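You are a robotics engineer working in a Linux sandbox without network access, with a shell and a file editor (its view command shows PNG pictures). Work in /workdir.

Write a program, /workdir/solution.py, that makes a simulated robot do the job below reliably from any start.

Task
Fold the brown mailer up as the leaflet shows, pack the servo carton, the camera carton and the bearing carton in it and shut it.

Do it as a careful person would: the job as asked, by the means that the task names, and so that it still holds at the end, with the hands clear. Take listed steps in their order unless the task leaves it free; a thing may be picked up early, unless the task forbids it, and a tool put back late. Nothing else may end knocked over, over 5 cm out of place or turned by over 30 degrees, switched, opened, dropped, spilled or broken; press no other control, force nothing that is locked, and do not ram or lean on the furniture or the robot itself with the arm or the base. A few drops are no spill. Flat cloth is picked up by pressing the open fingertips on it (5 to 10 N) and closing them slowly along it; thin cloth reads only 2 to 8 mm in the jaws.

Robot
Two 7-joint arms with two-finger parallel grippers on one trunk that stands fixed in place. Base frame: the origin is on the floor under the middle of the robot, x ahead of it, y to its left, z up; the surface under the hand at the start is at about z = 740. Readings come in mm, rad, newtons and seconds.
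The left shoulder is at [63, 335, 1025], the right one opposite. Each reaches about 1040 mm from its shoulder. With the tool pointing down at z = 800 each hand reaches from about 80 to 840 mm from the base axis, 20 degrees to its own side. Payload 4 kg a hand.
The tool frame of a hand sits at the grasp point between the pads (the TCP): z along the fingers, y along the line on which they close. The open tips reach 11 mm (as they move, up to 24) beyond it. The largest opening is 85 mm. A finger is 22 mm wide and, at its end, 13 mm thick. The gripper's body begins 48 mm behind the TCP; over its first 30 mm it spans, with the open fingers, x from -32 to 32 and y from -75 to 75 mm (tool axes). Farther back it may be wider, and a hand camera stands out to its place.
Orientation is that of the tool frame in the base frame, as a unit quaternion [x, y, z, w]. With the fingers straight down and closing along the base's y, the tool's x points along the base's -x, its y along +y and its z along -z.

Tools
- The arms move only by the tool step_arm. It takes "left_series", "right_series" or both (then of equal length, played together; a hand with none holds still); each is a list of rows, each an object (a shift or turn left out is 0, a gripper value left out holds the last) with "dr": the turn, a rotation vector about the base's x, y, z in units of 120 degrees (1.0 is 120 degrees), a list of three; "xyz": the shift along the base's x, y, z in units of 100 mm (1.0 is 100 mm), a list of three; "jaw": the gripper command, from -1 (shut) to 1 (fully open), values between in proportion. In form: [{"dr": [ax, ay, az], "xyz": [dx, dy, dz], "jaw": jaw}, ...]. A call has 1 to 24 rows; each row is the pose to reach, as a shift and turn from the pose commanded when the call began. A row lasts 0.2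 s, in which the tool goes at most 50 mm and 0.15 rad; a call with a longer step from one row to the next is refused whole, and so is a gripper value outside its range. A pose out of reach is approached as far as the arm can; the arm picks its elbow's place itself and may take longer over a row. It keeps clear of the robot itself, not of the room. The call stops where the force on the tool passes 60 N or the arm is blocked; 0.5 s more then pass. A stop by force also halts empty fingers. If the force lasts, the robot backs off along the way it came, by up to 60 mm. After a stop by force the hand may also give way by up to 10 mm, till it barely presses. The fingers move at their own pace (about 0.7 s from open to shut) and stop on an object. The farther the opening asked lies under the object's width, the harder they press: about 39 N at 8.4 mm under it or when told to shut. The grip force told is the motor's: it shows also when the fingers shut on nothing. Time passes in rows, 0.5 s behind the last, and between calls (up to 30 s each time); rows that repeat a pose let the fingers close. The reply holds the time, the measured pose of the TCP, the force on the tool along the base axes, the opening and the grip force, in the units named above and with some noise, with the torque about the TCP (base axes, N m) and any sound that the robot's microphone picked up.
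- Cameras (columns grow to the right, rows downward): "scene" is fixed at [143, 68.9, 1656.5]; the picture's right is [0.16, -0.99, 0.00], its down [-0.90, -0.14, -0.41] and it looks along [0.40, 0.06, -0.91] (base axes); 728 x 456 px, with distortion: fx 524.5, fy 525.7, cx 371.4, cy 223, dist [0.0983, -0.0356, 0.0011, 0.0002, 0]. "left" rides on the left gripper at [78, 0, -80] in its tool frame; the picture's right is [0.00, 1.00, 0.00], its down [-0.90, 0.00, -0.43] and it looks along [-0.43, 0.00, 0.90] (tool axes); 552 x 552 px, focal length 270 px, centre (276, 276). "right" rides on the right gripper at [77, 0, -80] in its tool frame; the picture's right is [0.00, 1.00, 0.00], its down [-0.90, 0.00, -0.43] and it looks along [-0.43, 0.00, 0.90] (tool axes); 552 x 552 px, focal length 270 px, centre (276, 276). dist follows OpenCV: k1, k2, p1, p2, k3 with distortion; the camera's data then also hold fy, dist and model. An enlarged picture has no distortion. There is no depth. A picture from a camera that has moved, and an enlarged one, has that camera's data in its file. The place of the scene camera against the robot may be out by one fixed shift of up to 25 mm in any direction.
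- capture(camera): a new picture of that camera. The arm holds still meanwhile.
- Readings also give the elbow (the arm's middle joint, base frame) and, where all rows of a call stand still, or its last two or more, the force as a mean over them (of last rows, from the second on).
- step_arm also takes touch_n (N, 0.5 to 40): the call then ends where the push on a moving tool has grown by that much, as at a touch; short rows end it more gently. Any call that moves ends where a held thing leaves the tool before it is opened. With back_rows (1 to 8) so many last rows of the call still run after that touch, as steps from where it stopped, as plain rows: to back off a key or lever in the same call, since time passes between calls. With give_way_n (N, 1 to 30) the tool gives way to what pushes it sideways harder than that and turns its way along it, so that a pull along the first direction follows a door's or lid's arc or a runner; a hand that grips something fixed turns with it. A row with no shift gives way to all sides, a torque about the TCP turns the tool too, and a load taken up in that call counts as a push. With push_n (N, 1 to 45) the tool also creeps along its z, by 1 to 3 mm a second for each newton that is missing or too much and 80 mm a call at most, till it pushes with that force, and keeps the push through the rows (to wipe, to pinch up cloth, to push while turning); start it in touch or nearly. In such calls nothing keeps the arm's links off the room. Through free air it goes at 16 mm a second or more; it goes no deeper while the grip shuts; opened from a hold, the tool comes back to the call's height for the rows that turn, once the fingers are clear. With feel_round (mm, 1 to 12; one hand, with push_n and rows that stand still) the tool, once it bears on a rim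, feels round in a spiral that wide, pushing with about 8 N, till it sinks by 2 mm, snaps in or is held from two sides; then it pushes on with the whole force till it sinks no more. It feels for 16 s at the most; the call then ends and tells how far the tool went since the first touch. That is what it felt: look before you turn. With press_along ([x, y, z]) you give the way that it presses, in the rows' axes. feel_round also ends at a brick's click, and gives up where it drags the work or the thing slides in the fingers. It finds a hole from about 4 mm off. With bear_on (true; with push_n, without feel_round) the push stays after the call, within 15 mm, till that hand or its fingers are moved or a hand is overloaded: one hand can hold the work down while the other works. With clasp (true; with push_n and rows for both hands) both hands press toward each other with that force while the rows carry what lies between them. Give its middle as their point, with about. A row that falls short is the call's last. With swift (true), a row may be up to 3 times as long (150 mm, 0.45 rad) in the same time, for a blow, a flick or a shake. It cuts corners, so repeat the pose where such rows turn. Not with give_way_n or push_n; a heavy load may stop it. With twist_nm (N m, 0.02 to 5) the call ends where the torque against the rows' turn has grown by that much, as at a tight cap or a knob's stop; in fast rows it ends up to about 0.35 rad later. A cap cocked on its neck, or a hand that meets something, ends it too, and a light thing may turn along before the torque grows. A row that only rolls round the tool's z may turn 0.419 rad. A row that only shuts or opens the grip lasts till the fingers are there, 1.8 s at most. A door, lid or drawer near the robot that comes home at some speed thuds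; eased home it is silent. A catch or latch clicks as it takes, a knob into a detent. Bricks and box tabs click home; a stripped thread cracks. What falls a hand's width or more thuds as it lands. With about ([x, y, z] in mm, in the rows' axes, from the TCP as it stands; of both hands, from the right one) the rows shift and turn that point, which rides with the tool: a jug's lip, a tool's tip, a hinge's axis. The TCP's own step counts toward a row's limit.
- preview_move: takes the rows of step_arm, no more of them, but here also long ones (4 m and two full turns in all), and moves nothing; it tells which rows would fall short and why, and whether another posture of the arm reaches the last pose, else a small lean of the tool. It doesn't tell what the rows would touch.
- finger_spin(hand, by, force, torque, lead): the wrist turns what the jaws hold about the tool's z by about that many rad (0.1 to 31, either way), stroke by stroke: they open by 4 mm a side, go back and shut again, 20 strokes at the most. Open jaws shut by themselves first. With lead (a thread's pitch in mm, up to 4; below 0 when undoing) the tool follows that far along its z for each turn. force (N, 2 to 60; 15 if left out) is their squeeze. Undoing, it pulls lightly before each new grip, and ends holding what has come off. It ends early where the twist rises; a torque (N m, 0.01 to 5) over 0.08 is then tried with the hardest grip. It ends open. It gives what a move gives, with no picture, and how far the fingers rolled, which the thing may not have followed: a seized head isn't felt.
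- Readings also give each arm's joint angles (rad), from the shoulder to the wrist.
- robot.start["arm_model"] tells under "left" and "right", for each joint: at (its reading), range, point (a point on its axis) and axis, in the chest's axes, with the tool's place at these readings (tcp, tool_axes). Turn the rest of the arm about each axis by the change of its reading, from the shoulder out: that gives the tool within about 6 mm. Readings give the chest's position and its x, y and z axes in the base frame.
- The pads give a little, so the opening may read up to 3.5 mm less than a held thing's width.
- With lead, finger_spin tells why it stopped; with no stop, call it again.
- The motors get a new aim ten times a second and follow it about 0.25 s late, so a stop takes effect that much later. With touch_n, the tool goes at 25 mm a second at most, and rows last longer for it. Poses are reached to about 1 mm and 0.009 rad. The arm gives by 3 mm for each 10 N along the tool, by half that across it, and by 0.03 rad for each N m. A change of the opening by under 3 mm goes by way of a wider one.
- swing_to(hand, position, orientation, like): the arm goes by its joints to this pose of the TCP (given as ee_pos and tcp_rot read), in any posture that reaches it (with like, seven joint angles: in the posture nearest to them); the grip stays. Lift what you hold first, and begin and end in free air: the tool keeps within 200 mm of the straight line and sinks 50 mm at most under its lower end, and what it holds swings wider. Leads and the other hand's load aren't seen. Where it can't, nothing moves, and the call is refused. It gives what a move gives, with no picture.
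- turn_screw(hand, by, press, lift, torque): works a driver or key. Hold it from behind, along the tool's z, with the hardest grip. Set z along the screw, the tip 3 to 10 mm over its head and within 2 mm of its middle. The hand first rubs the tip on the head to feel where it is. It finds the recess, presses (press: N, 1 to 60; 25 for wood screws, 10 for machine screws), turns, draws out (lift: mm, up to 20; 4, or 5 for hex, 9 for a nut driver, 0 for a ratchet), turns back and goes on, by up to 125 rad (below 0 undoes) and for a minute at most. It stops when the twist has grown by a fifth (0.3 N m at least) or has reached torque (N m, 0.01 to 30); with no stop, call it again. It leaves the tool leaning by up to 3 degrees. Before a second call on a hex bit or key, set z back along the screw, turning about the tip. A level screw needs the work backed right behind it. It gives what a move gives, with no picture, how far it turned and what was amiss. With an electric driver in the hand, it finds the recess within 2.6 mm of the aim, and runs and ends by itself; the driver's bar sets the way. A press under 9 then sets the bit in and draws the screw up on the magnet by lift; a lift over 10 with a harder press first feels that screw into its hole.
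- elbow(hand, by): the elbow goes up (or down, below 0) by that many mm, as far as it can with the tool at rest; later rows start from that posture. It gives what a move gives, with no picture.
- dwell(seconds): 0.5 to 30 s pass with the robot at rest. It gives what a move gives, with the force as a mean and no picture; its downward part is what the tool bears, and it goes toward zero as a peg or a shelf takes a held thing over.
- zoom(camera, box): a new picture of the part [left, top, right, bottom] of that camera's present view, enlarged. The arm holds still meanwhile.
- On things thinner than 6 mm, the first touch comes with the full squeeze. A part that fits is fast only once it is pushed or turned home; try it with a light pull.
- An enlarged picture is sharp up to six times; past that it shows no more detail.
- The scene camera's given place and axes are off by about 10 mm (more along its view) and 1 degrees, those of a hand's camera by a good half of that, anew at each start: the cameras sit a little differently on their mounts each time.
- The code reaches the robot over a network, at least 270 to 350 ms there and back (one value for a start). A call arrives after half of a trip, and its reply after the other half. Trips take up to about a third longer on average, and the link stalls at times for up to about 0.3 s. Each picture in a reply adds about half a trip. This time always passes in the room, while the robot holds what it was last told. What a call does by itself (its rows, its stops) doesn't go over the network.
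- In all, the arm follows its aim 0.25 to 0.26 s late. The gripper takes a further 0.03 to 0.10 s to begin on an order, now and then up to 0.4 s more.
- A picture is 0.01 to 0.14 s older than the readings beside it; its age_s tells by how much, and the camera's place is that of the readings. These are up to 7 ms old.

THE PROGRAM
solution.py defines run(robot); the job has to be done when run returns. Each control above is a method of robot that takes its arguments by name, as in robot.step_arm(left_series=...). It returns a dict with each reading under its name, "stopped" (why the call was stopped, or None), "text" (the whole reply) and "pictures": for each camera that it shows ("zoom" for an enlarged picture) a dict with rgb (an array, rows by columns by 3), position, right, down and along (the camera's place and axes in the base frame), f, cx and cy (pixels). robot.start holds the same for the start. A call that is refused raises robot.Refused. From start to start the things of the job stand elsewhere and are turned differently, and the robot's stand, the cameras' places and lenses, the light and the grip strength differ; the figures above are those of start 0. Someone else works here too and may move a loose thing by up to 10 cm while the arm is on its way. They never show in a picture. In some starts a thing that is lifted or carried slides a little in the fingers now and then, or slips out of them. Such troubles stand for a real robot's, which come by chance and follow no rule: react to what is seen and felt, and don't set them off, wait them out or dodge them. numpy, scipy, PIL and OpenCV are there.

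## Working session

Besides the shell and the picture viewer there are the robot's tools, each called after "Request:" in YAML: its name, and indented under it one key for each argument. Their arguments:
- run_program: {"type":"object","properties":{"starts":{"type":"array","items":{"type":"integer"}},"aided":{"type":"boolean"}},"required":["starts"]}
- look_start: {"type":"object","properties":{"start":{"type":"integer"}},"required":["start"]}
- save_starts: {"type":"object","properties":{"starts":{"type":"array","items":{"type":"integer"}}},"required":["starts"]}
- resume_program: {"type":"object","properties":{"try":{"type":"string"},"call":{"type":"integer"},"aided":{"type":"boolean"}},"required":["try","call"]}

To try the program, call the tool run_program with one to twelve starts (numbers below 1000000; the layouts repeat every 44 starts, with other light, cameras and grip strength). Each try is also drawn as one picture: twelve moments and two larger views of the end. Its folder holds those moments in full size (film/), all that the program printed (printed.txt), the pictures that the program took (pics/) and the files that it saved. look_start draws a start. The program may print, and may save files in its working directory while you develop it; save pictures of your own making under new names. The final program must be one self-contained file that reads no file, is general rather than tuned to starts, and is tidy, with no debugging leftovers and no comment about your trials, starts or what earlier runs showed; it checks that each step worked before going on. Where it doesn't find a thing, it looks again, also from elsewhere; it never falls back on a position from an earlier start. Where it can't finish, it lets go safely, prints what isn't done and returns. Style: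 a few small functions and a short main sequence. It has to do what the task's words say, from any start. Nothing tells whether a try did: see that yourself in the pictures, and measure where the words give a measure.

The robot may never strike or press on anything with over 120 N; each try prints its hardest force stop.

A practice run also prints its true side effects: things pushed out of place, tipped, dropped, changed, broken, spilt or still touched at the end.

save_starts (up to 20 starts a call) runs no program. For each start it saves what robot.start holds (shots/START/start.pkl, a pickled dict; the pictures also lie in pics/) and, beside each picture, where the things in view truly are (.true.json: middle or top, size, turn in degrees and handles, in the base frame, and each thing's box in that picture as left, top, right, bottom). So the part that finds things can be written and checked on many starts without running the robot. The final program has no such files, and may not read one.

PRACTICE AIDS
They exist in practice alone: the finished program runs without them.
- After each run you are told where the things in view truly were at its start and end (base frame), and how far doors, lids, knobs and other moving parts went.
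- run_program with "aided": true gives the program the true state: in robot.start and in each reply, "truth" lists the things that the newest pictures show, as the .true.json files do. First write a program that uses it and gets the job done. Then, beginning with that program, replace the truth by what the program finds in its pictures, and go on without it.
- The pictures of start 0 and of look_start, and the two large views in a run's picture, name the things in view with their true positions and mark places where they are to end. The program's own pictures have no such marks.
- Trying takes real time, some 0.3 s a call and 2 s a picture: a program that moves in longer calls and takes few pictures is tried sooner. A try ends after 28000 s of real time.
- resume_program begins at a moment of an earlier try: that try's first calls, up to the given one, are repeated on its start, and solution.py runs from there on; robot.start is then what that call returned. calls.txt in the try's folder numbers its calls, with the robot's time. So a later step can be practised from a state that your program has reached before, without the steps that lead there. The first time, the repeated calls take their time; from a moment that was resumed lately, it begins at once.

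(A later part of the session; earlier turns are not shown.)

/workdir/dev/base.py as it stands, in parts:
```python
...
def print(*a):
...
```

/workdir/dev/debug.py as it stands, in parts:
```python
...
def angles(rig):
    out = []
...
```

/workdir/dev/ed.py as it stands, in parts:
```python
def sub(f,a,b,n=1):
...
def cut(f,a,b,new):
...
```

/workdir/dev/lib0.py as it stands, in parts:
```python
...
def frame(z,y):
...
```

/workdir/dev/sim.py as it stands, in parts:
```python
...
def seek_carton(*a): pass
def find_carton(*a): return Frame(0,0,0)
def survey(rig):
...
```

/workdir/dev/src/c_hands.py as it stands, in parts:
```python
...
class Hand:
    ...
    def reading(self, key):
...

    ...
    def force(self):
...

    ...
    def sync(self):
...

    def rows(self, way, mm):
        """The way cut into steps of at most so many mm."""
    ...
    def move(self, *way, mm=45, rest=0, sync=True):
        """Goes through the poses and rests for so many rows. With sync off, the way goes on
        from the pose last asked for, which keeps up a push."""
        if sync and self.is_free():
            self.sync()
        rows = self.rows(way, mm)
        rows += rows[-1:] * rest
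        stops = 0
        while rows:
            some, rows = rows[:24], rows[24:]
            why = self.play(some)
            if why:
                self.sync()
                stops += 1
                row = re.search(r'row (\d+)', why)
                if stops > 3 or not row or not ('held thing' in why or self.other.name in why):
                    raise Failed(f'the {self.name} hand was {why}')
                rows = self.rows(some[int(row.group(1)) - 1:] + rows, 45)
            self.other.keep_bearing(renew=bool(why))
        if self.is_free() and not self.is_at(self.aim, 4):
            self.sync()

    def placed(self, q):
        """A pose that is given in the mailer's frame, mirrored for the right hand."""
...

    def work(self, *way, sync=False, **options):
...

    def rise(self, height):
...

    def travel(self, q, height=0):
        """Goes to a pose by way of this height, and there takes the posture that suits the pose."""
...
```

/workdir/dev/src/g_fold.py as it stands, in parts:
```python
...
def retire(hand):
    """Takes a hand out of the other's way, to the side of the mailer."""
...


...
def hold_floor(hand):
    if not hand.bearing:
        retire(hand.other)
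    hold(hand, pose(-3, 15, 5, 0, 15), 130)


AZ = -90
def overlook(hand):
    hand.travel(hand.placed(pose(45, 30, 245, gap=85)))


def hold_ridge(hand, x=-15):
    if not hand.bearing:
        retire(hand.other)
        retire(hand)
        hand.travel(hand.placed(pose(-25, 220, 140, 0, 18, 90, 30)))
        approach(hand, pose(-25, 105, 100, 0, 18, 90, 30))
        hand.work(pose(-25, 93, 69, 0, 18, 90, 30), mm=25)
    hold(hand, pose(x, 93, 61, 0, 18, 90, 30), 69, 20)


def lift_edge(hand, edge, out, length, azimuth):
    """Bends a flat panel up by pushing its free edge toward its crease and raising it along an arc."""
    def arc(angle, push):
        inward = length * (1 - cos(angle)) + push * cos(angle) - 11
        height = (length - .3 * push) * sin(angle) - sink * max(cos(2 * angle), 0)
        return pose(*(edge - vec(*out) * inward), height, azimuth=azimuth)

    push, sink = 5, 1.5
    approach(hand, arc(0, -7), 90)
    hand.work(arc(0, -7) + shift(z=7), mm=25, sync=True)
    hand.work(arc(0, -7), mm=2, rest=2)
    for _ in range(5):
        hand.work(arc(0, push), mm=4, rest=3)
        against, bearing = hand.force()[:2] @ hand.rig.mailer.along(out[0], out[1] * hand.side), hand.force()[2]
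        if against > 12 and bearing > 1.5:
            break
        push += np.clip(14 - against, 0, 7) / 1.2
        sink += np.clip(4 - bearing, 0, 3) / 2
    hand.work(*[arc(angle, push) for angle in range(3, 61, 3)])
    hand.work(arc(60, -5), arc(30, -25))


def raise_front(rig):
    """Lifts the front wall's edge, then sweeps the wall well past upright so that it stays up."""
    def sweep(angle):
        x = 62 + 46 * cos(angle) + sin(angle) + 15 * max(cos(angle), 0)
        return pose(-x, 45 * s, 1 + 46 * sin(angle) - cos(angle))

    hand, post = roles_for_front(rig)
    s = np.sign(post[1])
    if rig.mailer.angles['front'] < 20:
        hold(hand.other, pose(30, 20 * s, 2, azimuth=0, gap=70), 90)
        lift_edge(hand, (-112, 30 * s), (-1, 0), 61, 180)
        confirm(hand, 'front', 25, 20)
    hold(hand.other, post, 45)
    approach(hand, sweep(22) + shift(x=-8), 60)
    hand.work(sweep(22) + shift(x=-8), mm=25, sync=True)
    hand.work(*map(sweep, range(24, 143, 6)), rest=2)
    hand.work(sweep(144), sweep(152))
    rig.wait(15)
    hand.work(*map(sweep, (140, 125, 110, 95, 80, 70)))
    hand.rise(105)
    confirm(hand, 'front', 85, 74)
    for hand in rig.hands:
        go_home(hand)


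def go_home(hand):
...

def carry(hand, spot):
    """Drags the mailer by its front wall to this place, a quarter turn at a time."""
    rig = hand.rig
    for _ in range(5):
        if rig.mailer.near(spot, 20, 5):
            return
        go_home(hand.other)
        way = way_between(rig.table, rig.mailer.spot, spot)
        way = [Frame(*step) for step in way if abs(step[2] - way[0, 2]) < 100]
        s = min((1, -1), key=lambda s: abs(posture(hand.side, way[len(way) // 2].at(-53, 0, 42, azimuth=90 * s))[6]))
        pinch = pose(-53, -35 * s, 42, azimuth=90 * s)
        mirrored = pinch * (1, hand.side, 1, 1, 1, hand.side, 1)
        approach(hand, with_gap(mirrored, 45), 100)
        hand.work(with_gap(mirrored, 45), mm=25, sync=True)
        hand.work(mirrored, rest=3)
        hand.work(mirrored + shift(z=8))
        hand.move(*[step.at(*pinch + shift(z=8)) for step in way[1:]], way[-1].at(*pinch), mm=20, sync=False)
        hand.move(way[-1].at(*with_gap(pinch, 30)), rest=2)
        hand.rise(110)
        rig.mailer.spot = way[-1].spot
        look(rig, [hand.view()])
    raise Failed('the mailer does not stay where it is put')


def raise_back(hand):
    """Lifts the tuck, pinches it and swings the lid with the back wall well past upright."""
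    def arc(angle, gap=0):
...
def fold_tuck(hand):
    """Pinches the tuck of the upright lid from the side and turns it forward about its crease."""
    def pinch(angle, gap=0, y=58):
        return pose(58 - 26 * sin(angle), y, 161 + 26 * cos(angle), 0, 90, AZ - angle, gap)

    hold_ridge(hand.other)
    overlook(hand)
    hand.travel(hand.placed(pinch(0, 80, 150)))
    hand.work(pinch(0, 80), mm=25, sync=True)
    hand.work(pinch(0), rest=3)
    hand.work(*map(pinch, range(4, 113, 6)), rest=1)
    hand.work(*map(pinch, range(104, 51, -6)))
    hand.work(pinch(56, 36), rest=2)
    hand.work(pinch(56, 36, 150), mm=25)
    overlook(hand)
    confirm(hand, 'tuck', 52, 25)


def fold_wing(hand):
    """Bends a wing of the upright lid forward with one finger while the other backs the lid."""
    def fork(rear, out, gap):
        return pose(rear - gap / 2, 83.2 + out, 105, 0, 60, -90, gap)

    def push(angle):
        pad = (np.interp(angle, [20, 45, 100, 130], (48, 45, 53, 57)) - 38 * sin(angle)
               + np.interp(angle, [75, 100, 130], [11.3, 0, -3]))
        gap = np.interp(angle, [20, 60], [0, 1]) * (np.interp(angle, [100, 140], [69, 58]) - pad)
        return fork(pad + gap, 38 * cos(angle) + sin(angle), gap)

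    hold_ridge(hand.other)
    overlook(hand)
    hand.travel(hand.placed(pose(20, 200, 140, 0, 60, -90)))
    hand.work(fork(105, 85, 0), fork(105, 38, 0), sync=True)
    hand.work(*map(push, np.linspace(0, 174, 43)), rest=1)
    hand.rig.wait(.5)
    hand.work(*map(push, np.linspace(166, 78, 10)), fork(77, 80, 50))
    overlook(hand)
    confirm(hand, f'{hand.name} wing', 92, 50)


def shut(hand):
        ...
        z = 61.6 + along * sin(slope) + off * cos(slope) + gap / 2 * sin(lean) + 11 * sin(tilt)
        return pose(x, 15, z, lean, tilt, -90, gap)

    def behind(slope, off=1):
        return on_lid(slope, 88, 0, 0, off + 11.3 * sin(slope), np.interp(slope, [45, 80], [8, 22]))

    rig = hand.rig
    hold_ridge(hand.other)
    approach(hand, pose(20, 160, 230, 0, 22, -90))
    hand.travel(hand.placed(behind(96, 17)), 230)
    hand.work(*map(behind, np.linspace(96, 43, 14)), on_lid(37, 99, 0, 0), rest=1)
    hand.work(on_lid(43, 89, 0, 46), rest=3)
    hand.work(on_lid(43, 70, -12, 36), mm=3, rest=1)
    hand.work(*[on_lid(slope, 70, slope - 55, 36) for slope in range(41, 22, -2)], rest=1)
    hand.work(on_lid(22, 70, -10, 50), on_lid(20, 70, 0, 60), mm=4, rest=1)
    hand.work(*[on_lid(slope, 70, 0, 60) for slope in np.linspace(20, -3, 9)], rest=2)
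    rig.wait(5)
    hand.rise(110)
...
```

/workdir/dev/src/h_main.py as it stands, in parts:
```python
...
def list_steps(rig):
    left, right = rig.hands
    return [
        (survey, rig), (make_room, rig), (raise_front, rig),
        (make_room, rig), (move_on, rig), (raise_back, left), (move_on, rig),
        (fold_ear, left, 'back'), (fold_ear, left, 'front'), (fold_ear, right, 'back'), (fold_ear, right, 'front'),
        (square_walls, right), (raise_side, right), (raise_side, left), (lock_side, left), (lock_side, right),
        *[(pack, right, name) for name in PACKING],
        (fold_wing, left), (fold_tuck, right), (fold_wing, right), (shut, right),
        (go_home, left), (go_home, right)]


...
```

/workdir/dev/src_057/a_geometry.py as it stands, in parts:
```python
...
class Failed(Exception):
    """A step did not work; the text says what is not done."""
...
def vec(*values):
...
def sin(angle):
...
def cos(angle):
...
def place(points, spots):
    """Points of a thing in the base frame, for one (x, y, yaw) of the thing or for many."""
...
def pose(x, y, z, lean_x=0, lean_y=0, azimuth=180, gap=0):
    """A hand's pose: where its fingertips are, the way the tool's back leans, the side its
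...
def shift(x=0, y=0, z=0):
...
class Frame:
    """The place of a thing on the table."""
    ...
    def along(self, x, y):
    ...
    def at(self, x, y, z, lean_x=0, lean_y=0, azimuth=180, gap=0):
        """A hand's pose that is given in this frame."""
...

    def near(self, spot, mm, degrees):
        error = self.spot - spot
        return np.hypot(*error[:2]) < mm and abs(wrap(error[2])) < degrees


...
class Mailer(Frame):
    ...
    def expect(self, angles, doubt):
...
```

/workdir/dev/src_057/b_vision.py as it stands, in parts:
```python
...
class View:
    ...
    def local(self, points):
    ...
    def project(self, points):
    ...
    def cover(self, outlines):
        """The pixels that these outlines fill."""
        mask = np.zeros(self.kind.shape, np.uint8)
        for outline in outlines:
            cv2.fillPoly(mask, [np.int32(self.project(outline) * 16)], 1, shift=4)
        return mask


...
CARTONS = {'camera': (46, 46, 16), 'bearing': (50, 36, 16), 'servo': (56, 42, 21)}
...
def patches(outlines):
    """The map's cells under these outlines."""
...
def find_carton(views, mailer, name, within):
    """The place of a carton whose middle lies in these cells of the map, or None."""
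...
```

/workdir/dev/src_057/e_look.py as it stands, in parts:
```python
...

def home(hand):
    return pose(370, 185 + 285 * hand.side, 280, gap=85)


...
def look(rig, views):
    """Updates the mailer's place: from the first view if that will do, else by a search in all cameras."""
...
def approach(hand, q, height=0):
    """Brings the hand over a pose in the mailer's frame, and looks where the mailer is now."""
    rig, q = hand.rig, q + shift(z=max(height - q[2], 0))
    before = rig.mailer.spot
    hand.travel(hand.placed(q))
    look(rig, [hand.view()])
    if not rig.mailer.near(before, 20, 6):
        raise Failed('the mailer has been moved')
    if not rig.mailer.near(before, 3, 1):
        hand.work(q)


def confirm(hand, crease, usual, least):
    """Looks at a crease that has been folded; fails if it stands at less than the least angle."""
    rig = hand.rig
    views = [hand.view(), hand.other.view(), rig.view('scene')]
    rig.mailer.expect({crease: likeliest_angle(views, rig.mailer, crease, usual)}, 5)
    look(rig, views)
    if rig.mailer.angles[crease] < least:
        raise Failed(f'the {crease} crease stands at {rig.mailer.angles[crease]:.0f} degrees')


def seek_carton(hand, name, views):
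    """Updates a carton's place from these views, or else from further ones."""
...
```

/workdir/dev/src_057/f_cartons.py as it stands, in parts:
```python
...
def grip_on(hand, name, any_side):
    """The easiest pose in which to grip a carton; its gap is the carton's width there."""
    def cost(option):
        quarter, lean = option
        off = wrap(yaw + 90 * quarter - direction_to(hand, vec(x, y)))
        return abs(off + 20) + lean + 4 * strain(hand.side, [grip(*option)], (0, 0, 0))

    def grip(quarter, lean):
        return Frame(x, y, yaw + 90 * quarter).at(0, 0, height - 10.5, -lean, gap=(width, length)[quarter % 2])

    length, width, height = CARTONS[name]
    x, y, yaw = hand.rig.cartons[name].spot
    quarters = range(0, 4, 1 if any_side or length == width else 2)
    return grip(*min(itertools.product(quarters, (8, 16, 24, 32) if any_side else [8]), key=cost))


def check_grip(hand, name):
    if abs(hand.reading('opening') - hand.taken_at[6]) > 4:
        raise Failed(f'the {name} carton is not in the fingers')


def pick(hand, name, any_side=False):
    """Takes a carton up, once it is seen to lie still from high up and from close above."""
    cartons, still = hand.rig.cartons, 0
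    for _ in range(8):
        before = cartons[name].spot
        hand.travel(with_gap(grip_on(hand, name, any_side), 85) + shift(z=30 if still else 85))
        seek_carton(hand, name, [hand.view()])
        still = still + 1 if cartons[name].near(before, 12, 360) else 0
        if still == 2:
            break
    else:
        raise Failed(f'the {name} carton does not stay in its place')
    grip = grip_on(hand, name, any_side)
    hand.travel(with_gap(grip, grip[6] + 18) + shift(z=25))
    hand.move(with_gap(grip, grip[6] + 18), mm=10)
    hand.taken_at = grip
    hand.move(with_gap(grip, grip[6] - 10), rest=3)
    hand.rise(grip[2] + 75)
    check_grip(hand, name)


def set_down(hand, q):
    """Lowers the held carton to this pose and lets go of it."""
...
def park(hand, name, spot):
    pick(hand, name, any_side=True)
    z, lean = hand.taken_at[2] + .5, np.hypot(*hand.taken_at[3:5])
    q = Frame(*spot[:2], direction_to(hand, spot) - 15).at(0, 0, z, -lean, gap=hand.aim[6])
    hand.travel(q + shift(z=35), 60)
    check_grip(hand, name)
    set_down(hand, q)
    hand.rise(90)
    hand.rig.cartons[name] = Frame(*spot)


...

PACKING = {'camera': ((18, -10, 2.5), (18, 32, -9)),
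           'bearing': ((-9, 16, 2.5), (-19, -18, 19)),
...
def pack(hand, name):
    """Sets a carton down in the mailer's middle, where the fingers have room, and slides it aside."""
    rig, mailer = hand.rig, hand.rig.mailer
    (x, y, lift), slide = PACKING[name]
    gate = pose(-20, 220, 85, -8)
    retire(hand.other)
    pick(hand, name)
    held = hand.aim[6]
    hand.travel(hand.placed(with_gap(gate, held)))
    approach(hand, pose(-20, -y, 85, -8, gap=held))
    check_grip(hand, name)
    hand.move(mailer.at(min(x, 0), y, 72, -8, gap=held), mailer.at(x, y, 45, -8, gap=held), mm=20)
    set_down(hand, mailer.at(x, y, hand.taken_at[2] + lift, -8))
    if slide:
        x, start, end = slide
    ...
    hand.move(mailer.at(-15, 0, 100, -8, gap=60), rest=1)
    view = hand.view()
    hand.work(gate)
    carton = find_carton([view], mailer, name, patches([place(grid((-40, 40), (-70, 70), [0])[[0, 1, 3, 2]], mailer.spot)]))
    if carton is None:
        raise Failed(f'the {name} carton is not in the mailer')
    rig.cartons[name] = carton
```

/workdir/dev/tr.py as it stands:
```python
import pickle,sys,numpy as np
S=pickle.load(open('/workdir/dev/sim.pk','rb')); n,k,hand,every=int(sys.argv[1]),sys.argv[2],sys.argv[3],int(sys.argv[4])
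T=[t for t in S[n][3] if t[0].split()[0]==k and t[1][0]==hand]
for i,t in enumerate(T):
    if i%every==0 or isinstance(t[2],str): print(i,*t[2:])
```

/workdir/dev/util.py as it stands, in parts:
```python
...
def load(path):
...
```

```bash
cd /workdir; cat > dev/k6.py <<'E'
import pickle,numpy as np,sys
np.set_printoptions(precision=1,suppress=True,linewidth=200)
T=[];f=open('runs/057_start29/trace.pk','rb')
while 1:
    try:T.append(pickle.load(f))
    except EOFError:break
k=0
for a,b in zip(T,T[1:]):
    for h in ('left','right'):
        mine=lambda t:h+'_series' in t[2] or t[2].get('hand')==h
        if mine(a) and not mine(b) and a[0]<260:
            s=a[2].get(h+'_series'); last=np.array(s[-1]['xyz'])-np.array(s[-2]['xyz']) if s and len(s)>1 else np.zeros(3)
            print(a[0],a[1],h,'last step',last*100,'settle',np.array(b[3][h+'_ee_pos'])-a[3][h+'_ee_pos'])
print([ (t[0],t[3]['right_ee_pos'] if 0 else t[3]['left_ee_pos']) for t in T if 55<t[0]<62])
for t in T:
    if t[0] in (57,59,60,86,88): print(t[0],np.array(t[2]['left_series'][-1]['xyz'])*100,t[3]['left_ee_pos'])
E
python3 dev/k6.py | head -60; sed -n 56,60p runs/057_start29/calls.txt | cut -c1-200
```

```text
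1 swing_to left last step [0. 0. 0.] settle [ 0.3 -0.4 -0.1]
2 swing_to right last step [0. 0. 0.] settle [ 0.  -0.1  0. ]
16 step_arm left last step [-24.4  31.5  -0. ] settle [-0.1  0.1  0. ]
55 step_arm right last step [0. 0. 0.] settle [0.4 0.8 0.1]
72 step_arm left last step [-23.4  24.9  21. ] settle [ 0.5  0.1 -0.4]
84 step_arm right last step [0. 0. 0.] settle [0.1 0.6 0.2]
93 step_arm left last step [ -3.9  20.4 -10.3] settle [ 0.2  0.2 -0.4]
104 step_arm right last step [0. 0. 0.] settle [ 0.2 -0.2  0.2]
110 step_arm left last step [ 0.6 -3.5 -5.4] settle [ 0.6 -1.5 -2.4]
119 step_arm left last step [-24.8  28.3  17.9] settle [ 0.4  0.2 -0.2]
123 step_arm right last step [0. 0. 0.] settle [ 0.2  0.2 -0.5]
125 step_arm left last step [0. 0. 0.] settle [0.1 0.  0. ]
140 step_arm right last step [0. 0. 0.] settle [0.1 0.2 0.1]
151 step_arm left last step [ 39.    3.2 -20.6] settle [0.7 0.6 0.1]
161 step_arm right last step [0. 0. 0.] settle [0. 0. 0.]
181 step_arm left last step [0. 0. 0.] settle [ 0.   0.5 -0.5]
191 step_arm left last step [-14.2  38.2   3.4] settle [ 0.2  0.1 -0.2]
194 step_arm right last step [-5.3 -3.4  1.9] settle [0.2 0.  0. ]
195 step_arm left last step [0. 0. 0.] settle [0.1 0.  0. ]
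203 step_arm right last step [ 0.   0.  34.2] settle [ 0.3 -0.4 -0.8]
205 step_arm left last step [  7.8 -28.6 -35.2] settle [-0.2  0.4 -0.1]
211 step_arm right last step [0. 0. 0.] settle [0.  0.1 0. ]
217 step_arm left last step [ 4.  -1.4  0. ] settle [0.1 0.1 0.2]
229 step_arm left last step [-3.1 -2.9  0. ] settle [0.1 0.1 0.1]
232 step_arm left last step [-4.9 18.8 24.8] settle [ 0.  -0.1 -0.2]
238 step_arm right last step [  5.6 -39.9  -0. ] settle [ 0.4  0.6 -0.1]
244 step_arm left last step [0. 0. 0.] settle [ 0.  -0.1  0. ]
250 step_arm right last step [3.1 2.9 0. ] settle [0.8 0.  0.7]
[(56, [370.4, 470.6, 1029.3]), (57, [537.7, 287.5, 850.6]), (59, [537.5, 288.8, 772.5]), (60, [537.4, 289.1, 765.5]), (61, [537.5, 281.8, 765.3])]
57 [ 165.9 -182.7 -175.6] [537.7, 287.5, 850.6]
59 [ -0.7   0.5 -81.4] [537.5, 288.8, 772.5]
60 [ 0.  0. -7.] [537.4, 289.1, 765.5]
86 [ 168.9 -182.7 -178.1] [541.1, 287.1, 856.6]
88 [  1.    0.4 -87.4] [540.3, 288.7, 766.2]
56 149.0 s swing_to
57 152.0 s step_arm
58 152.4 s capture
59 154.4 s step_arm
60 157.2 s step_arm
```

```bash
cd /workdir; cat > dev/k6.py <<'E'
import pickle,numpy as np,sys
np.set_printoptions(precision=1,suppress=True,linewidth=200)
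T=[];f=open('runs/%s/trace.pk'%sys.argv[1],'rb')
while 1:
    try:T.append(pickle.load(f))
    except EOFError:break
h=sys.argv[2]; cmd=None
for n,tool,kw,r in T:
    m=np.array(r[h+'_ee_pos']); s=kw.get(h+'_series'); F=np.linalg.norm(r[h+'_wrist_force'])
    if tool=='swing_to' and kw['hand']==h: cmd=np.array(kw['position']); tag='swing'
    elif s:
        d=100*np.array(s[-1]['xyz']); last=d-100*np.array(s[-2]['xyz']) if len(s)>1 else d
        cmd=cmd+d; tag='%3d rows, last %2.0f, total %s'%(len(s),np.linalg.norm(last),d.round())
        if r['stopped'] or 'push_n' in kw: tag+=' STOP/PUSH'
    elif kw.get('hand')==h: tag=tool
    else: continue
    if int(sys.argv[3])<=n<=int(sys.argv[4]): print(n,m-cmd,'F%.0f'%F,tag)
    if 'STOP' in tag: cmd=m
E
python3 dev/k6.py 057_start29 left 0 235
```

```text
1 [ 0.1  0.7 -0.1] F1 swing
4 [ 0.4 -0.  -0.4] F1   6 rows, last 44, total [  50. -226. -131.]
6 [-1.   2.7  1.7] F1   2 rows, last 40, total [ 0.  0. 80.]
7 [ 0.2 -0.3 -0. ] F1 swing
8 [-0.1 -1.6  0.7] F1   8 rows, last 17, total [  10. -134.    1.]
10 [-1.2 -2.7 -0.1] F1   1 rows, last 29, total [ 0.  0. 29.]
11 [ 1.1  0.1 -0.7] F1  14 rows, last 14, total [ 89. 172.   0.]
12 [-0.1  0.6  0.1] F1 swing
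14 [-1.5  1.8  0.4] F1   1 rows, last 20, total [ 0.  0. 20.]
15 [-0.6  0.1  0.3] F0 swing
16 [ 0.7  1.5 -2. ] F1   6 rows, last 40, total [-146.  189.    0.]
56 [-0.4 -0.6  0.1] F1 swing
57 [ 1. -1. -3.] F0   7 rows, last 44, total [ 166. -183. -176.]
59 [ 1.5 -0.2  0.3] F1   4 rows, last 20, total [ -1.   1. -81.]
60 [1.4 0.1 0.3] F2   6 rows, last  0, total [ 0.  0. -7.]
61 [-1.   4.5  0.1] F8   7 rows, last  0, total [  2. -12.   0.]
62 [-0.7  9.1  1.5] F14   5 rows, last  0, total [ 1. -5. -2.]
63 [0.8 0.1 0.4] F1  20 rows, last  3, total [  5. -25.  53.]
64 [ 0.1 -1.8 -1.8] F0   3 rows, last 23, total [-10.  48. -17.]
68 [ 0.7 -1.2 -1. ] F1   3 rows, last  0, total [0. 0. 0.]
69 [ 0.4  0.8 -0.8] F1   3 rows, last 16, total [-1. -0. 49.]
70 [-0.5 -0.2 -0.5] F0   1 rows, last 26, total [ 0.  0. 26.]
71 [ 0.  -0.4 -0.2] F1 swing
72 [ 2.  -0.6  0.4] F1   7 rows, last 40, total [-164.  174.  157.]
85 [-0.5  0.3  0.2] F1 swing
86 [-0.5  0.1  3.1] F1   7 rows, last 45, total [ 169. -183. -178.]
88 [-2.2  1.3  0.1] F1   4 rows, last 22, total [  1.   0. -87.]
89 [-1.2  1.7  4.7] F9   6 rows, last  0, total [ 0.  0. -7.]
90 [0.  5.5 4.8] F11   6 rows, last  0, total [  2. -12.   0.]
91 [-0.7 10.4  4.8] F18   5 rows, last  0, total [ 1. -5.  0.]
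92 [-0.8  1.6 -1.1] F3  20 rows, last  3, total [  5. -25.  52.]
93 [ 0.1 -0.2  2.3] F1   3 rows, last 23, total [ -9.  48. -17.]
105 [-1.4 -1.1  1.6] F1   1 rows, last 27, total [ 0.  0. 27.]
106 [-2.4 -1.8  1.6] F1   1 rows, last 20, total [19. -5.  1.]
108 [-1.2  0.4  0.2] F1   2 rows, last 21, total [  1.   0. -43.]
109 [-1.1 -0.4  2.6] F2  22 rows, last  0, total [ 18. -97.  15.]
110 [-1.8  2.   6.9] F12   2 rows, last  6, total [ 1. -7. -9.]
112 [-0.9 -1.3  2.4] F1   6 rows, last 10, total [-11.  61.  20.]
113 [-0.2 -2.3  3.2] F1   2 rows, last 30, total [ 0.  0. 60.]
117 [-0.  -2.6  2.8] F1   1 rows, last  4, total [0. 0. 4.]
118 [-0.2  0.1 -0.5] F1 swing
119 [ 3.5  1.3 -2.8] F1   8 rows, last 42, total [-198.  226.  158.]
125 [ 3.3  2.2 -2.7] F1   1 rows, last  5, total [-4. -1.  2.]
141 [ 4.2  1.6 -4. ] F1  11 rows, last 45, total [ 341. -296. -178.]
143 [ 2.9  1.6 -3.1] F2   4 rows, last 21, total [  0.   1. -83.]
144 [ 3.1  0.3 -1.3] F1   6 rows, last  0, total [ 0.  0. -7.]
145 [ 6.2  1.9 -1.3] F6   7 rows, last  0, total [-12.  -1.   0.]
146 [9.2 6.1 0.5] F13   5 rows, last  0, total [-6. -0. -2.]
147 [9.7 6.7 0.7] F14   4 rows, last  0, total [-1. -0. -2.]
148 [9.7 6.7 2.1] F12   4 rows, last  0, total [ 0.  0. -2.]
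149 [11.5  6.8  2.3] F14   4 rows, last  0, total [-2. -0. -0.]
150 [ 3.9  3.9 -0.7] F4  20 rows, last  2, total [-21.  -2.  50.]
151 [ 1.8  0.6 -1.9] F1   2 rows, last 44, total [ 48.   4. -16.]
162 [ 2.3  1.4 -2. ] F1   2 rows, last 37, total [ 0.  0. 73.]
163 [ 1.3  1.4 -1.9] F1  12 rows, last  5, total [-56.   5.  -5.]
164 [ 0.1 -0.5 -0. ] F1 swing
166 [-1.2  1.4  1.4] F1   4 rows, last 22, total [ -1.   1. -90.]
167 [2.2 2.5 2.3] F6   7 rows, last  5, total [-27.  -3.  17.]
168 [-1.5 -0.8  2.4] F5   4 rows, last  0, total [0. 0. 5.]
169 [-2.  -1.1 -0.6] F3   4 rows, last  8, total [-2. -0. 31.]
171 [ 0.4 -1.1  1.2] F1   4 rows, last 20, total [-25.  -3.  56.]
173 [ 0.5 -0.5  1.5] F5   4 rows, last 20, total [-58.  -6.  52.]
175 [-2.  -1.2  3.3] F8   4 rows, last 22, total [-77.  -8.  19.]
177 [ 1.1 -0.4  1.2] F4   4 rows, last 22, total [-86.  -9. -20.]
179 [ 0.7 -0.6  3.7] F4   4 rows, last 15, total [-63.  -7. -51.]
181 [-0.  -1.   3.1] F4   1 rows, last 14, total [ -8.  -1. -12.]
184 [ 1.7 -0.2  3.4] F4   8 rows, last 22, total [157.  16.  83.]
185 [1.9 0.7 0.5] F1   3 rows, last  0, total [13.  1. -6.]
186 [ 0.1 -0.5  0.7] F1   2 rows, last 28, total [ 0.  0. 57.]
190 [-0.1  0.9 -0.2] F1 swing
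191 [ 1.2 -3.  -2. ] F1   8 rows, last 41, total [-114.  306.   28.]
195 [-0.7 -1.8 -1.9] F1   1 rows, last  5, total [-2.  4.  2.]
205 [-0.6 -2.9 -0.9] F1   4 rows, last 46, total [  31. -114. -128.]
212 [-1.5 -4.4 -0.8] F1   5 rows, last 24, total [111. -11. -38.]
213 [-0.3 -0.6  0.3] F1 swing
215 [ 0.3 -0.8  1. ] F1   4 rows, last 29, total [ 11. -48. -93.]
216 [ 0.3 -0.9  1. ] F1 elbow
217 [1.  0.9 0.5] F1  20 rows, last  4, total [-41. -67.   0.]
219 [-1.9 -0.1 -0.7] F1   6 rows, last 35, total [-18.  60.   0.]
220 [-2.2 -1.6  1.1] F1   2 rows, last 32, total [-7. 39. 51.]
224 [ 0.6 -0.1 -0. ] F1   1 rows, last 41, total [ 0.  0. 41.]
225 [-0.2 -0.   0.1] F1   3 rows, last 37, total [-109.  -18.    1.]
227 [-0.1  1.4 -1.2] F1   4 rows, last 29, total [ 11. -49. -93.]
228 [ 0.9  1.6 -1.8] F1 elbow
229 [0.6 0.1 0.5] F1  20 rows, last  4, total [ 65. -44.   0.]
231 [1.3 1.4 0.4] F1   6 rows, last 35, total [-8. 62.  0.]
232 [1.4 1.4 0.9] F0   2 rows, last 32, total [-10.  38.  50.]
```

```bash
cd /workdir/dev; python3 - <<'E'
from ed import *
sub('a_geometry.py','''    def near(self''','''    def local(self, spot):
        """The x and y of a place in this frame."""
        return place([(*(spot - self.spot)[:2], 0)], (0, 0, -self.spot[2]))[0, :2]

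    def near(self''')
sub('b_vision.py','''        for outline in outlines:
            cv2.fillPoly(mask, [np.int32(self.project(outline) * 16)], 1, shift=4)''','''        for outline in outlines:
            if self.local(outline)[:, 2].min() > 10:
                cv2.fillPoly(mask, [np.int32(self.project(outline) * 16)], 1, shift=4)''')
sub('c_hands.py','''        rows += rows[-1:] * rest
''','''        rows += rows[-1:] * max(rest, mm > 30)
''')
sub('e_look.py','''    """Brings the hand over a pose in the mailer's frame, and looks where the mailer is now."""''','''    """Brings the hand over a pose in the mailer's frame, and looks where the mailer is now."""''')
sub('e_look.py','''    look(rig, [hand.view()])
    if not rig.mailer.near(before, 20, 6):
        raise Failed('the mailer has been moved')
    if not rig.mailer.near(before, 3, 1):
        hand.work(q)
''','''    view = hand.view()
    look(rig, [view])
    if not rig.mailer.near(before, 20, 6):
        raise Failed('the mailer has been moved')
    if not rig.mailer.near(before, 3, 1):
        hand.work(q)
    return view


def overlook(hand):
    """Looks into the mailer from above its upright lid."""
    return approach(hand, pose(60, 20, 240, 0, 25, gap=85))
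''')
sub('e_look.py','[hand.view(), hand.other.view(), rig.view','[hand.view(), rig.view')
# cartons
sub('f_cartons.py','''else [8]), key''','''else [14]), key''')
sub('f_cartons.py','''    if abs(hand.reading('opening') - hand.taken_at[6]) > 4:''','''    if abs(hand.reading('opening') - hand.taken_at[6]) > 4:''')
sub('f_cartons.py','''    hand.rise(grip[2] + 75)''','''    hand.rise(grip[2] + 40)''')
sub('f_cartons.py','''    hand.travel(q + shift(z=35), 60)''','''    hand.travel(q + shift(z=40))''')
sub('f_cartons.py','''        seek_carton(hand, name, [hand.view()])
        still =''','''        seek_carton(hand, name, [hand.view()])
        if is_packed(hand.rig, name):
            raise Failed(f'the {name} carton has fallen into the mailer')
        still =''')
sub('f_cartons.py','''def check_grip''','''def is_packed(rig, name):
    return rig.mailer.angles['left outer'] > 80 and (abs(rig.mailer.local(rig.cartons[name].spot)) < (50, 85)).all()


def check_grip''')
cut('f_cartons.py','PACKING =',None,'''def find_packed(hand, name):
    """A carton's place in the mailer's frame."""
    rig, view = hand.rig, overlook(hand)
    floor = patches([place([(-40, -70, 0), (40, -70, 0), (40, 70, 0), (-40, 70, 0)], rig.mailer.spot)])
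    carton = find_carton([view], rig.mailer, name, floor)
    if carton is None:
        rig.cartons[name] = Frame(*hand.placed(pose(-20, 250, 0))[:3])
        raise Failed(f'the {name} carton is not in the mailer')
    rig.cartons[name] = carton
    return rig.mailer.local(carton.spot)


def put_in(hand, name, x, y, z):
    """Sets a carton down in the mailer's middle, where the fingers have room to let go."""
    rig, mailer = hand.rig, hand.rig.mailer
    retire(hand.other)
    if not is_packed(rig, name):
        if hand.aim[2] > 200:
            hand.travel(hand.placed(pose(-20, 250, 240, gap=85)))
        pick(hand, name)
        held = hand.aim[6]
        hand.travel(hand.placed(pose(-20, 220, hand.aim[2], -14, gap=held)))
        check_grip(hand, name)
        approach(hand, pose(-15, hand.side * y, 85, -14, gap=held))
        check_grip(hand, name)
        hand.move(mailer.at(x - 8, y, 60, -14, gap=held), mm=20)
        set_down(hand, mailer.at(x, y, hand.taken_at[2] + z, -14))
        hand.move(mailer.at(-15, 0, 100, -14, gap=hand.aim[6]))
    find_packed(hand, name)


def slide_aside(hand, name, side, offset, lean):
    """Pushes a packed carton along the floor till it lies near a side wall, which the wing must still pass."""
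    def finger(y, z):
        return mailer.at(x + offset, side * y, z, lean)

    mailer, half = hand.rig.mailer, CARTONS[name][1] / 2
    x, y = mailer.local(hand.rig.cartons[name].spot)
    for _ in range(3):
        if side * y + half > 66:
            return
        start, end = side * y - half - 19, 58 - 2 * half
        hand.travel(mailer.at(-15, side * start, 100, lean), 240)
        hand.move(finger(start, 30), rest=1)
        hand.move(finger(start, 9), finger(end, 9), mm=8, rest=1)
        hand.move(finger(end - 3, 9), finger(end - 3, 30), mailer.at(-15, 0, 100, lean))
        x, y = find_packed(hand, name)
    raise Failed(f'the {name} carton does not slide aside')


''')
# folding
cut('g_fold.py','AZ = -90','def hold_ridge','')
cut('g_fold.py','        height = (length - .3','    hand.work(*[arc(angle, push) for','''        return pose(*(edge - vec(*out) * inward), (length - .3 * push) * sin(angle) - sink * cos(angle), azimuth=azimuth)

    push, sink = -7, 1.5
    approach(hand, arc(0, push), 90)
    hand.work(arc(0, push) + shift(z=7), mm=25, rest=1, sync=True)
    hand.sync()
    for _ in range(9):
        hand.work(arc(0, push), mm=3, rest=2)
        against, bearing = hand.force()[:2] @ hand.rig.mailer.along(out[0], out[1] * hand.side), hand.force()[2]
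        if against > 13 and bearing > 3:
            break
        sink += np.clip(6 - bearing, 0, 5) / 3
        if bearing > 2:
            push = np.clip(push + np.clip(15 - against, 0, 7) / 1.2, 5, 22)
''')
sub('g_fold.py','''    hand.rise(105)
    confirm(hand, 'front', 85, 74)''','''    hand.rise(105)
    hand.work(pose(0, 45 * s, 130, gap=60))
    rig.mailer.expect({'left front ear': -8, 'right front ear': -8}, 4)
    confirm(hand, 'front', 85, 70)''')
sub('g_fold.py','0, 90, AZ - angle, gap)','0, 90, 90 - angle, gap)')
sub('g_fold.py','hand.travel(hand.placed(pinch(0, 80, 150)))','hand.travel(hand.placed(pinch(0, 80, 150)), 240)')
sub('g_fold.py','hand.travel(hand.placed(pose(20, 200, 140, 0, 60, -90)))','hand.travel(hand.placed(pose(20, 200, 140, 0, 60, -90)), 240)')
sub('g_fold.py','''    overlook(hand)
    confirm(hand, 'tuck', 52, 25)''','''    hand.travel(hand.placed(OVERLOOK))
    confirm(hand, 'tuck', 52, 25)''')
sub('g_fold.py','''    overlook(hand)
    confirm(hand, f'{hand.name} wing', 92, 50)''','''    hand.travel(hand.placed(OVERLOOK))
    confirm(hand, f'{hand.name} wing', 92, 70)''')
sub('e_look.py','''def overlook(hand):
    """Looks into the mailer from above its upright lid."""
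    return approach(hand, pose(60, 20, 240, 0, 25, gap=85))


''','')
sub('e_look.py','''def home(hand):''','''OVERLOOK = pose(60, 20, 240, 0, 25, gap=85)  # from here a hand sees into the mailer, over its upright lid


def home(hand):''')
sub('g_fold.py','overlook(hand)','approach(hand, OVERLOOK)',0)
sub('f_cartons.py','overlook(hand)','approach(hand, OVERLOOK)',0)
sub('g_fold.py','''    approach(hand, pose(20, 160, 230, 0, 22, -90))
    hand.travel(hand.placed(behind(96, 17)), 230)''','''    approach(hand, OVERLOOK)
    rig.station = None
    hand.travel(hand.placed(behind(96, 17)), 240)''')
sub('g_fold.py','''    retire(hand.other)
    retire(hand)
    rig.mailer.expect({'front': 90, 'back': 88, 'tuck': 88}, 2)
    confirm(hand, 'lid', 92, 83)
''','''    retire(hand.other)
    hand.travel(hand.placed(pose(0, 190, 110, 0, 30, -90, 85)))
    rig.mailer.expect({'front': 90, 'back': 88, 'tuck': 88}, 2)
    confirm(hand, 'lid', 92, 83)
    for hand in rig.hands:
        go_home(hand)
''')
cut('h_main.py','        *[(pack, right','\n\ndef run','''        (put_in, right, 'camera', 16, -10, 2.5), (slide_aside, right, 'camera', -1, 0, -14),
        (put_in, right, 'bearing', -10, 14, 2.5), (slide_aside, right, 'bearing', 1, -10, -8),
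        (put_in, right, 'servo', 4, 5, 10.5),
        (fold_wing, left), (fold_tuck, right), (fold_wing, right), (shut, right)]
''')
E
cd ..; sed -i 's/^def find_carton(\*a): return Frame(0,0,0)/def find_carton(views,m,name,w):\n    k=getattr(m,"k",0); m.k=k+1\n    return Frame(*m.at(*[(16,-10),(16,-48),(-10,14),(-10,52),(4,5)][min(k,4)],0)[:3])/' dev/sim.py; python3 dev/sim.py 16:25 0 29 11 14 4 43 38 5 2>&1 | tail -12
```

```text
16 put_in | 
17 slide_aside | 
18 put_in | Rj7(2) 11@4 12@14
19 slide_aside | 
20 put_in | Rj7(2) 2@0 7@43
21 fold_wing | Rj7(4) 13@0 13@5 13@14
22 fold_tuck | Lj7(4) 10@4 10@11 10@29 | Relbow(8) 149@4 149@11 149@29
23 fold_wing | 
24 shut | 
time 499.0
```

```bash
cd /workdir; python3 dev/tr.py 29 22 r 5; python3 dev/tr.py 0 20 r 4
```

```text
0 [  -2   63  -75   87   54   61 -154] 132
3 SWING 1 [  -2.   61.  -77.   85.   51.   66. -152.] [ -3.  65. -84.  85.  57.  70. 119.] [471.  44. 902.]
5 [ -7  63 -84  87  56  72 119] 161
10 [-14  56 -87  83  51  83 123] 302
15 [  0  60 -86  67  50  83 124] 207
19 SWING 0 [ 10.  65. -85.  56.  52.  80. 126.] [ 10.  63. -80.  56.  47.  78. -68.] [529. 133. 990.]
20 [ 10  63 -80  56  47  78 -68] 142
25 [ -8  68 -86  71  39  61 -81] 192
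30 [-20  79 -91  79  30  51 -88] 239
35 [-27  92 -94  81  20  50 -91] 276
40 SWING 15 [-29. 100. -95.  80.  13.  52. -94.] [-28.  84. -70.  80. -23.  55. -67.] [556.  -2. 980.]
45 [-25  90 -69  79 -21  52 -63] 263
50 [-20  91 -70  80 -23  46 -62] 208
55 [-21  93 -74  82 -17  44 -50] 206
60 [-23  98 -80  84  -6  41 -27] 203
65 [-24 103 -85  85   6  40  -5] 201
70 [-24 109 -90  84  17  42  18] 201
75 [-24 107 -88  84  13  41  13] 200
80 [-24 101 -83  85   1  40  -9] 201
85 [-23  99 -80  84  -4  40 -18] 201
90 [-32  98 -79  82  -3  51 -19] 291
94 SWING 4 [-32.  92. -82.  84.  -6.  50. -23.] [-31.  84. -70.  84. -23.  53. 128.] [537. -16. 980.]
95 [-31  84 -70  84 -23  53 128] 300
100 [-25  70 -69  84 -14  47 133] 269
105 [-14  58 -64  79  -3  49 134] 224
110 [  3  52 -56  67  11  59 137] 173
115 SWING 11 [ 14.  52. -52.  56.  19.  70. 141.] [ 10.  63. -80.  56.  47.  78. 128.] [529. 133. 990.]
0 [ 15  62 -76  49  48  82 126] 257
4 [  2  53 -75  68  48  88 122] 379
8 [ -2  55 -76  73  53  85 133] 406
12 [ -4  64 -77  74  63  77 156] 406
16 [ -5  73 -81  72  72  73 173] 415
17 SWING 3 [ -5.  73. -81.  72.  72.  73. 173.] [ -4.  81. -95.  72.  85.  84. 170.] [623. -20. 846.]
20 [ -5  86 -93  75  89  80 169] 418
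24 [ -5  86 -93  75  90  80 169] 419
28 [ -5  87 -92  76  91  79 169] 421
32 [ -5  84 -95  74  88  82 169] 419
36 [ -5  81 -92  89  91  84 129] 388
40 [ -1  78 -89 100  92  88  89] 368
44 [  4  75 -91  94  89  90  90] 331
48 [ 26  76 -87  70  90  91  93] 183
52 [ 31  79 -85  61  92  90  96] 142
56 [ 31  82 -84  61  94  87  96] 143
60 [ 31  82 -84  61  94  87  96] 143
64 [ 31  76 -87  62  90  92  96] 153
68 [ 34  68 -89  52  86 100 103] 162
72 [ 25  68 -96  47  79  95 112] 193
76 SWING 6 [  19.   73. -103.   43.   74.   90.  122.] [ 18.  65. -77.  43.  49.  80. 127.] [553. 179. 990.]
```

```bash
cd /workdir; sed -i 's/OVERLOOK = pose(60, 20, 240/OVERLOOK = pose(60, 20, 250/' dev/src/e_look.py; dev/mk 0: fail=3
```

```text
1498 lines 17:14
```

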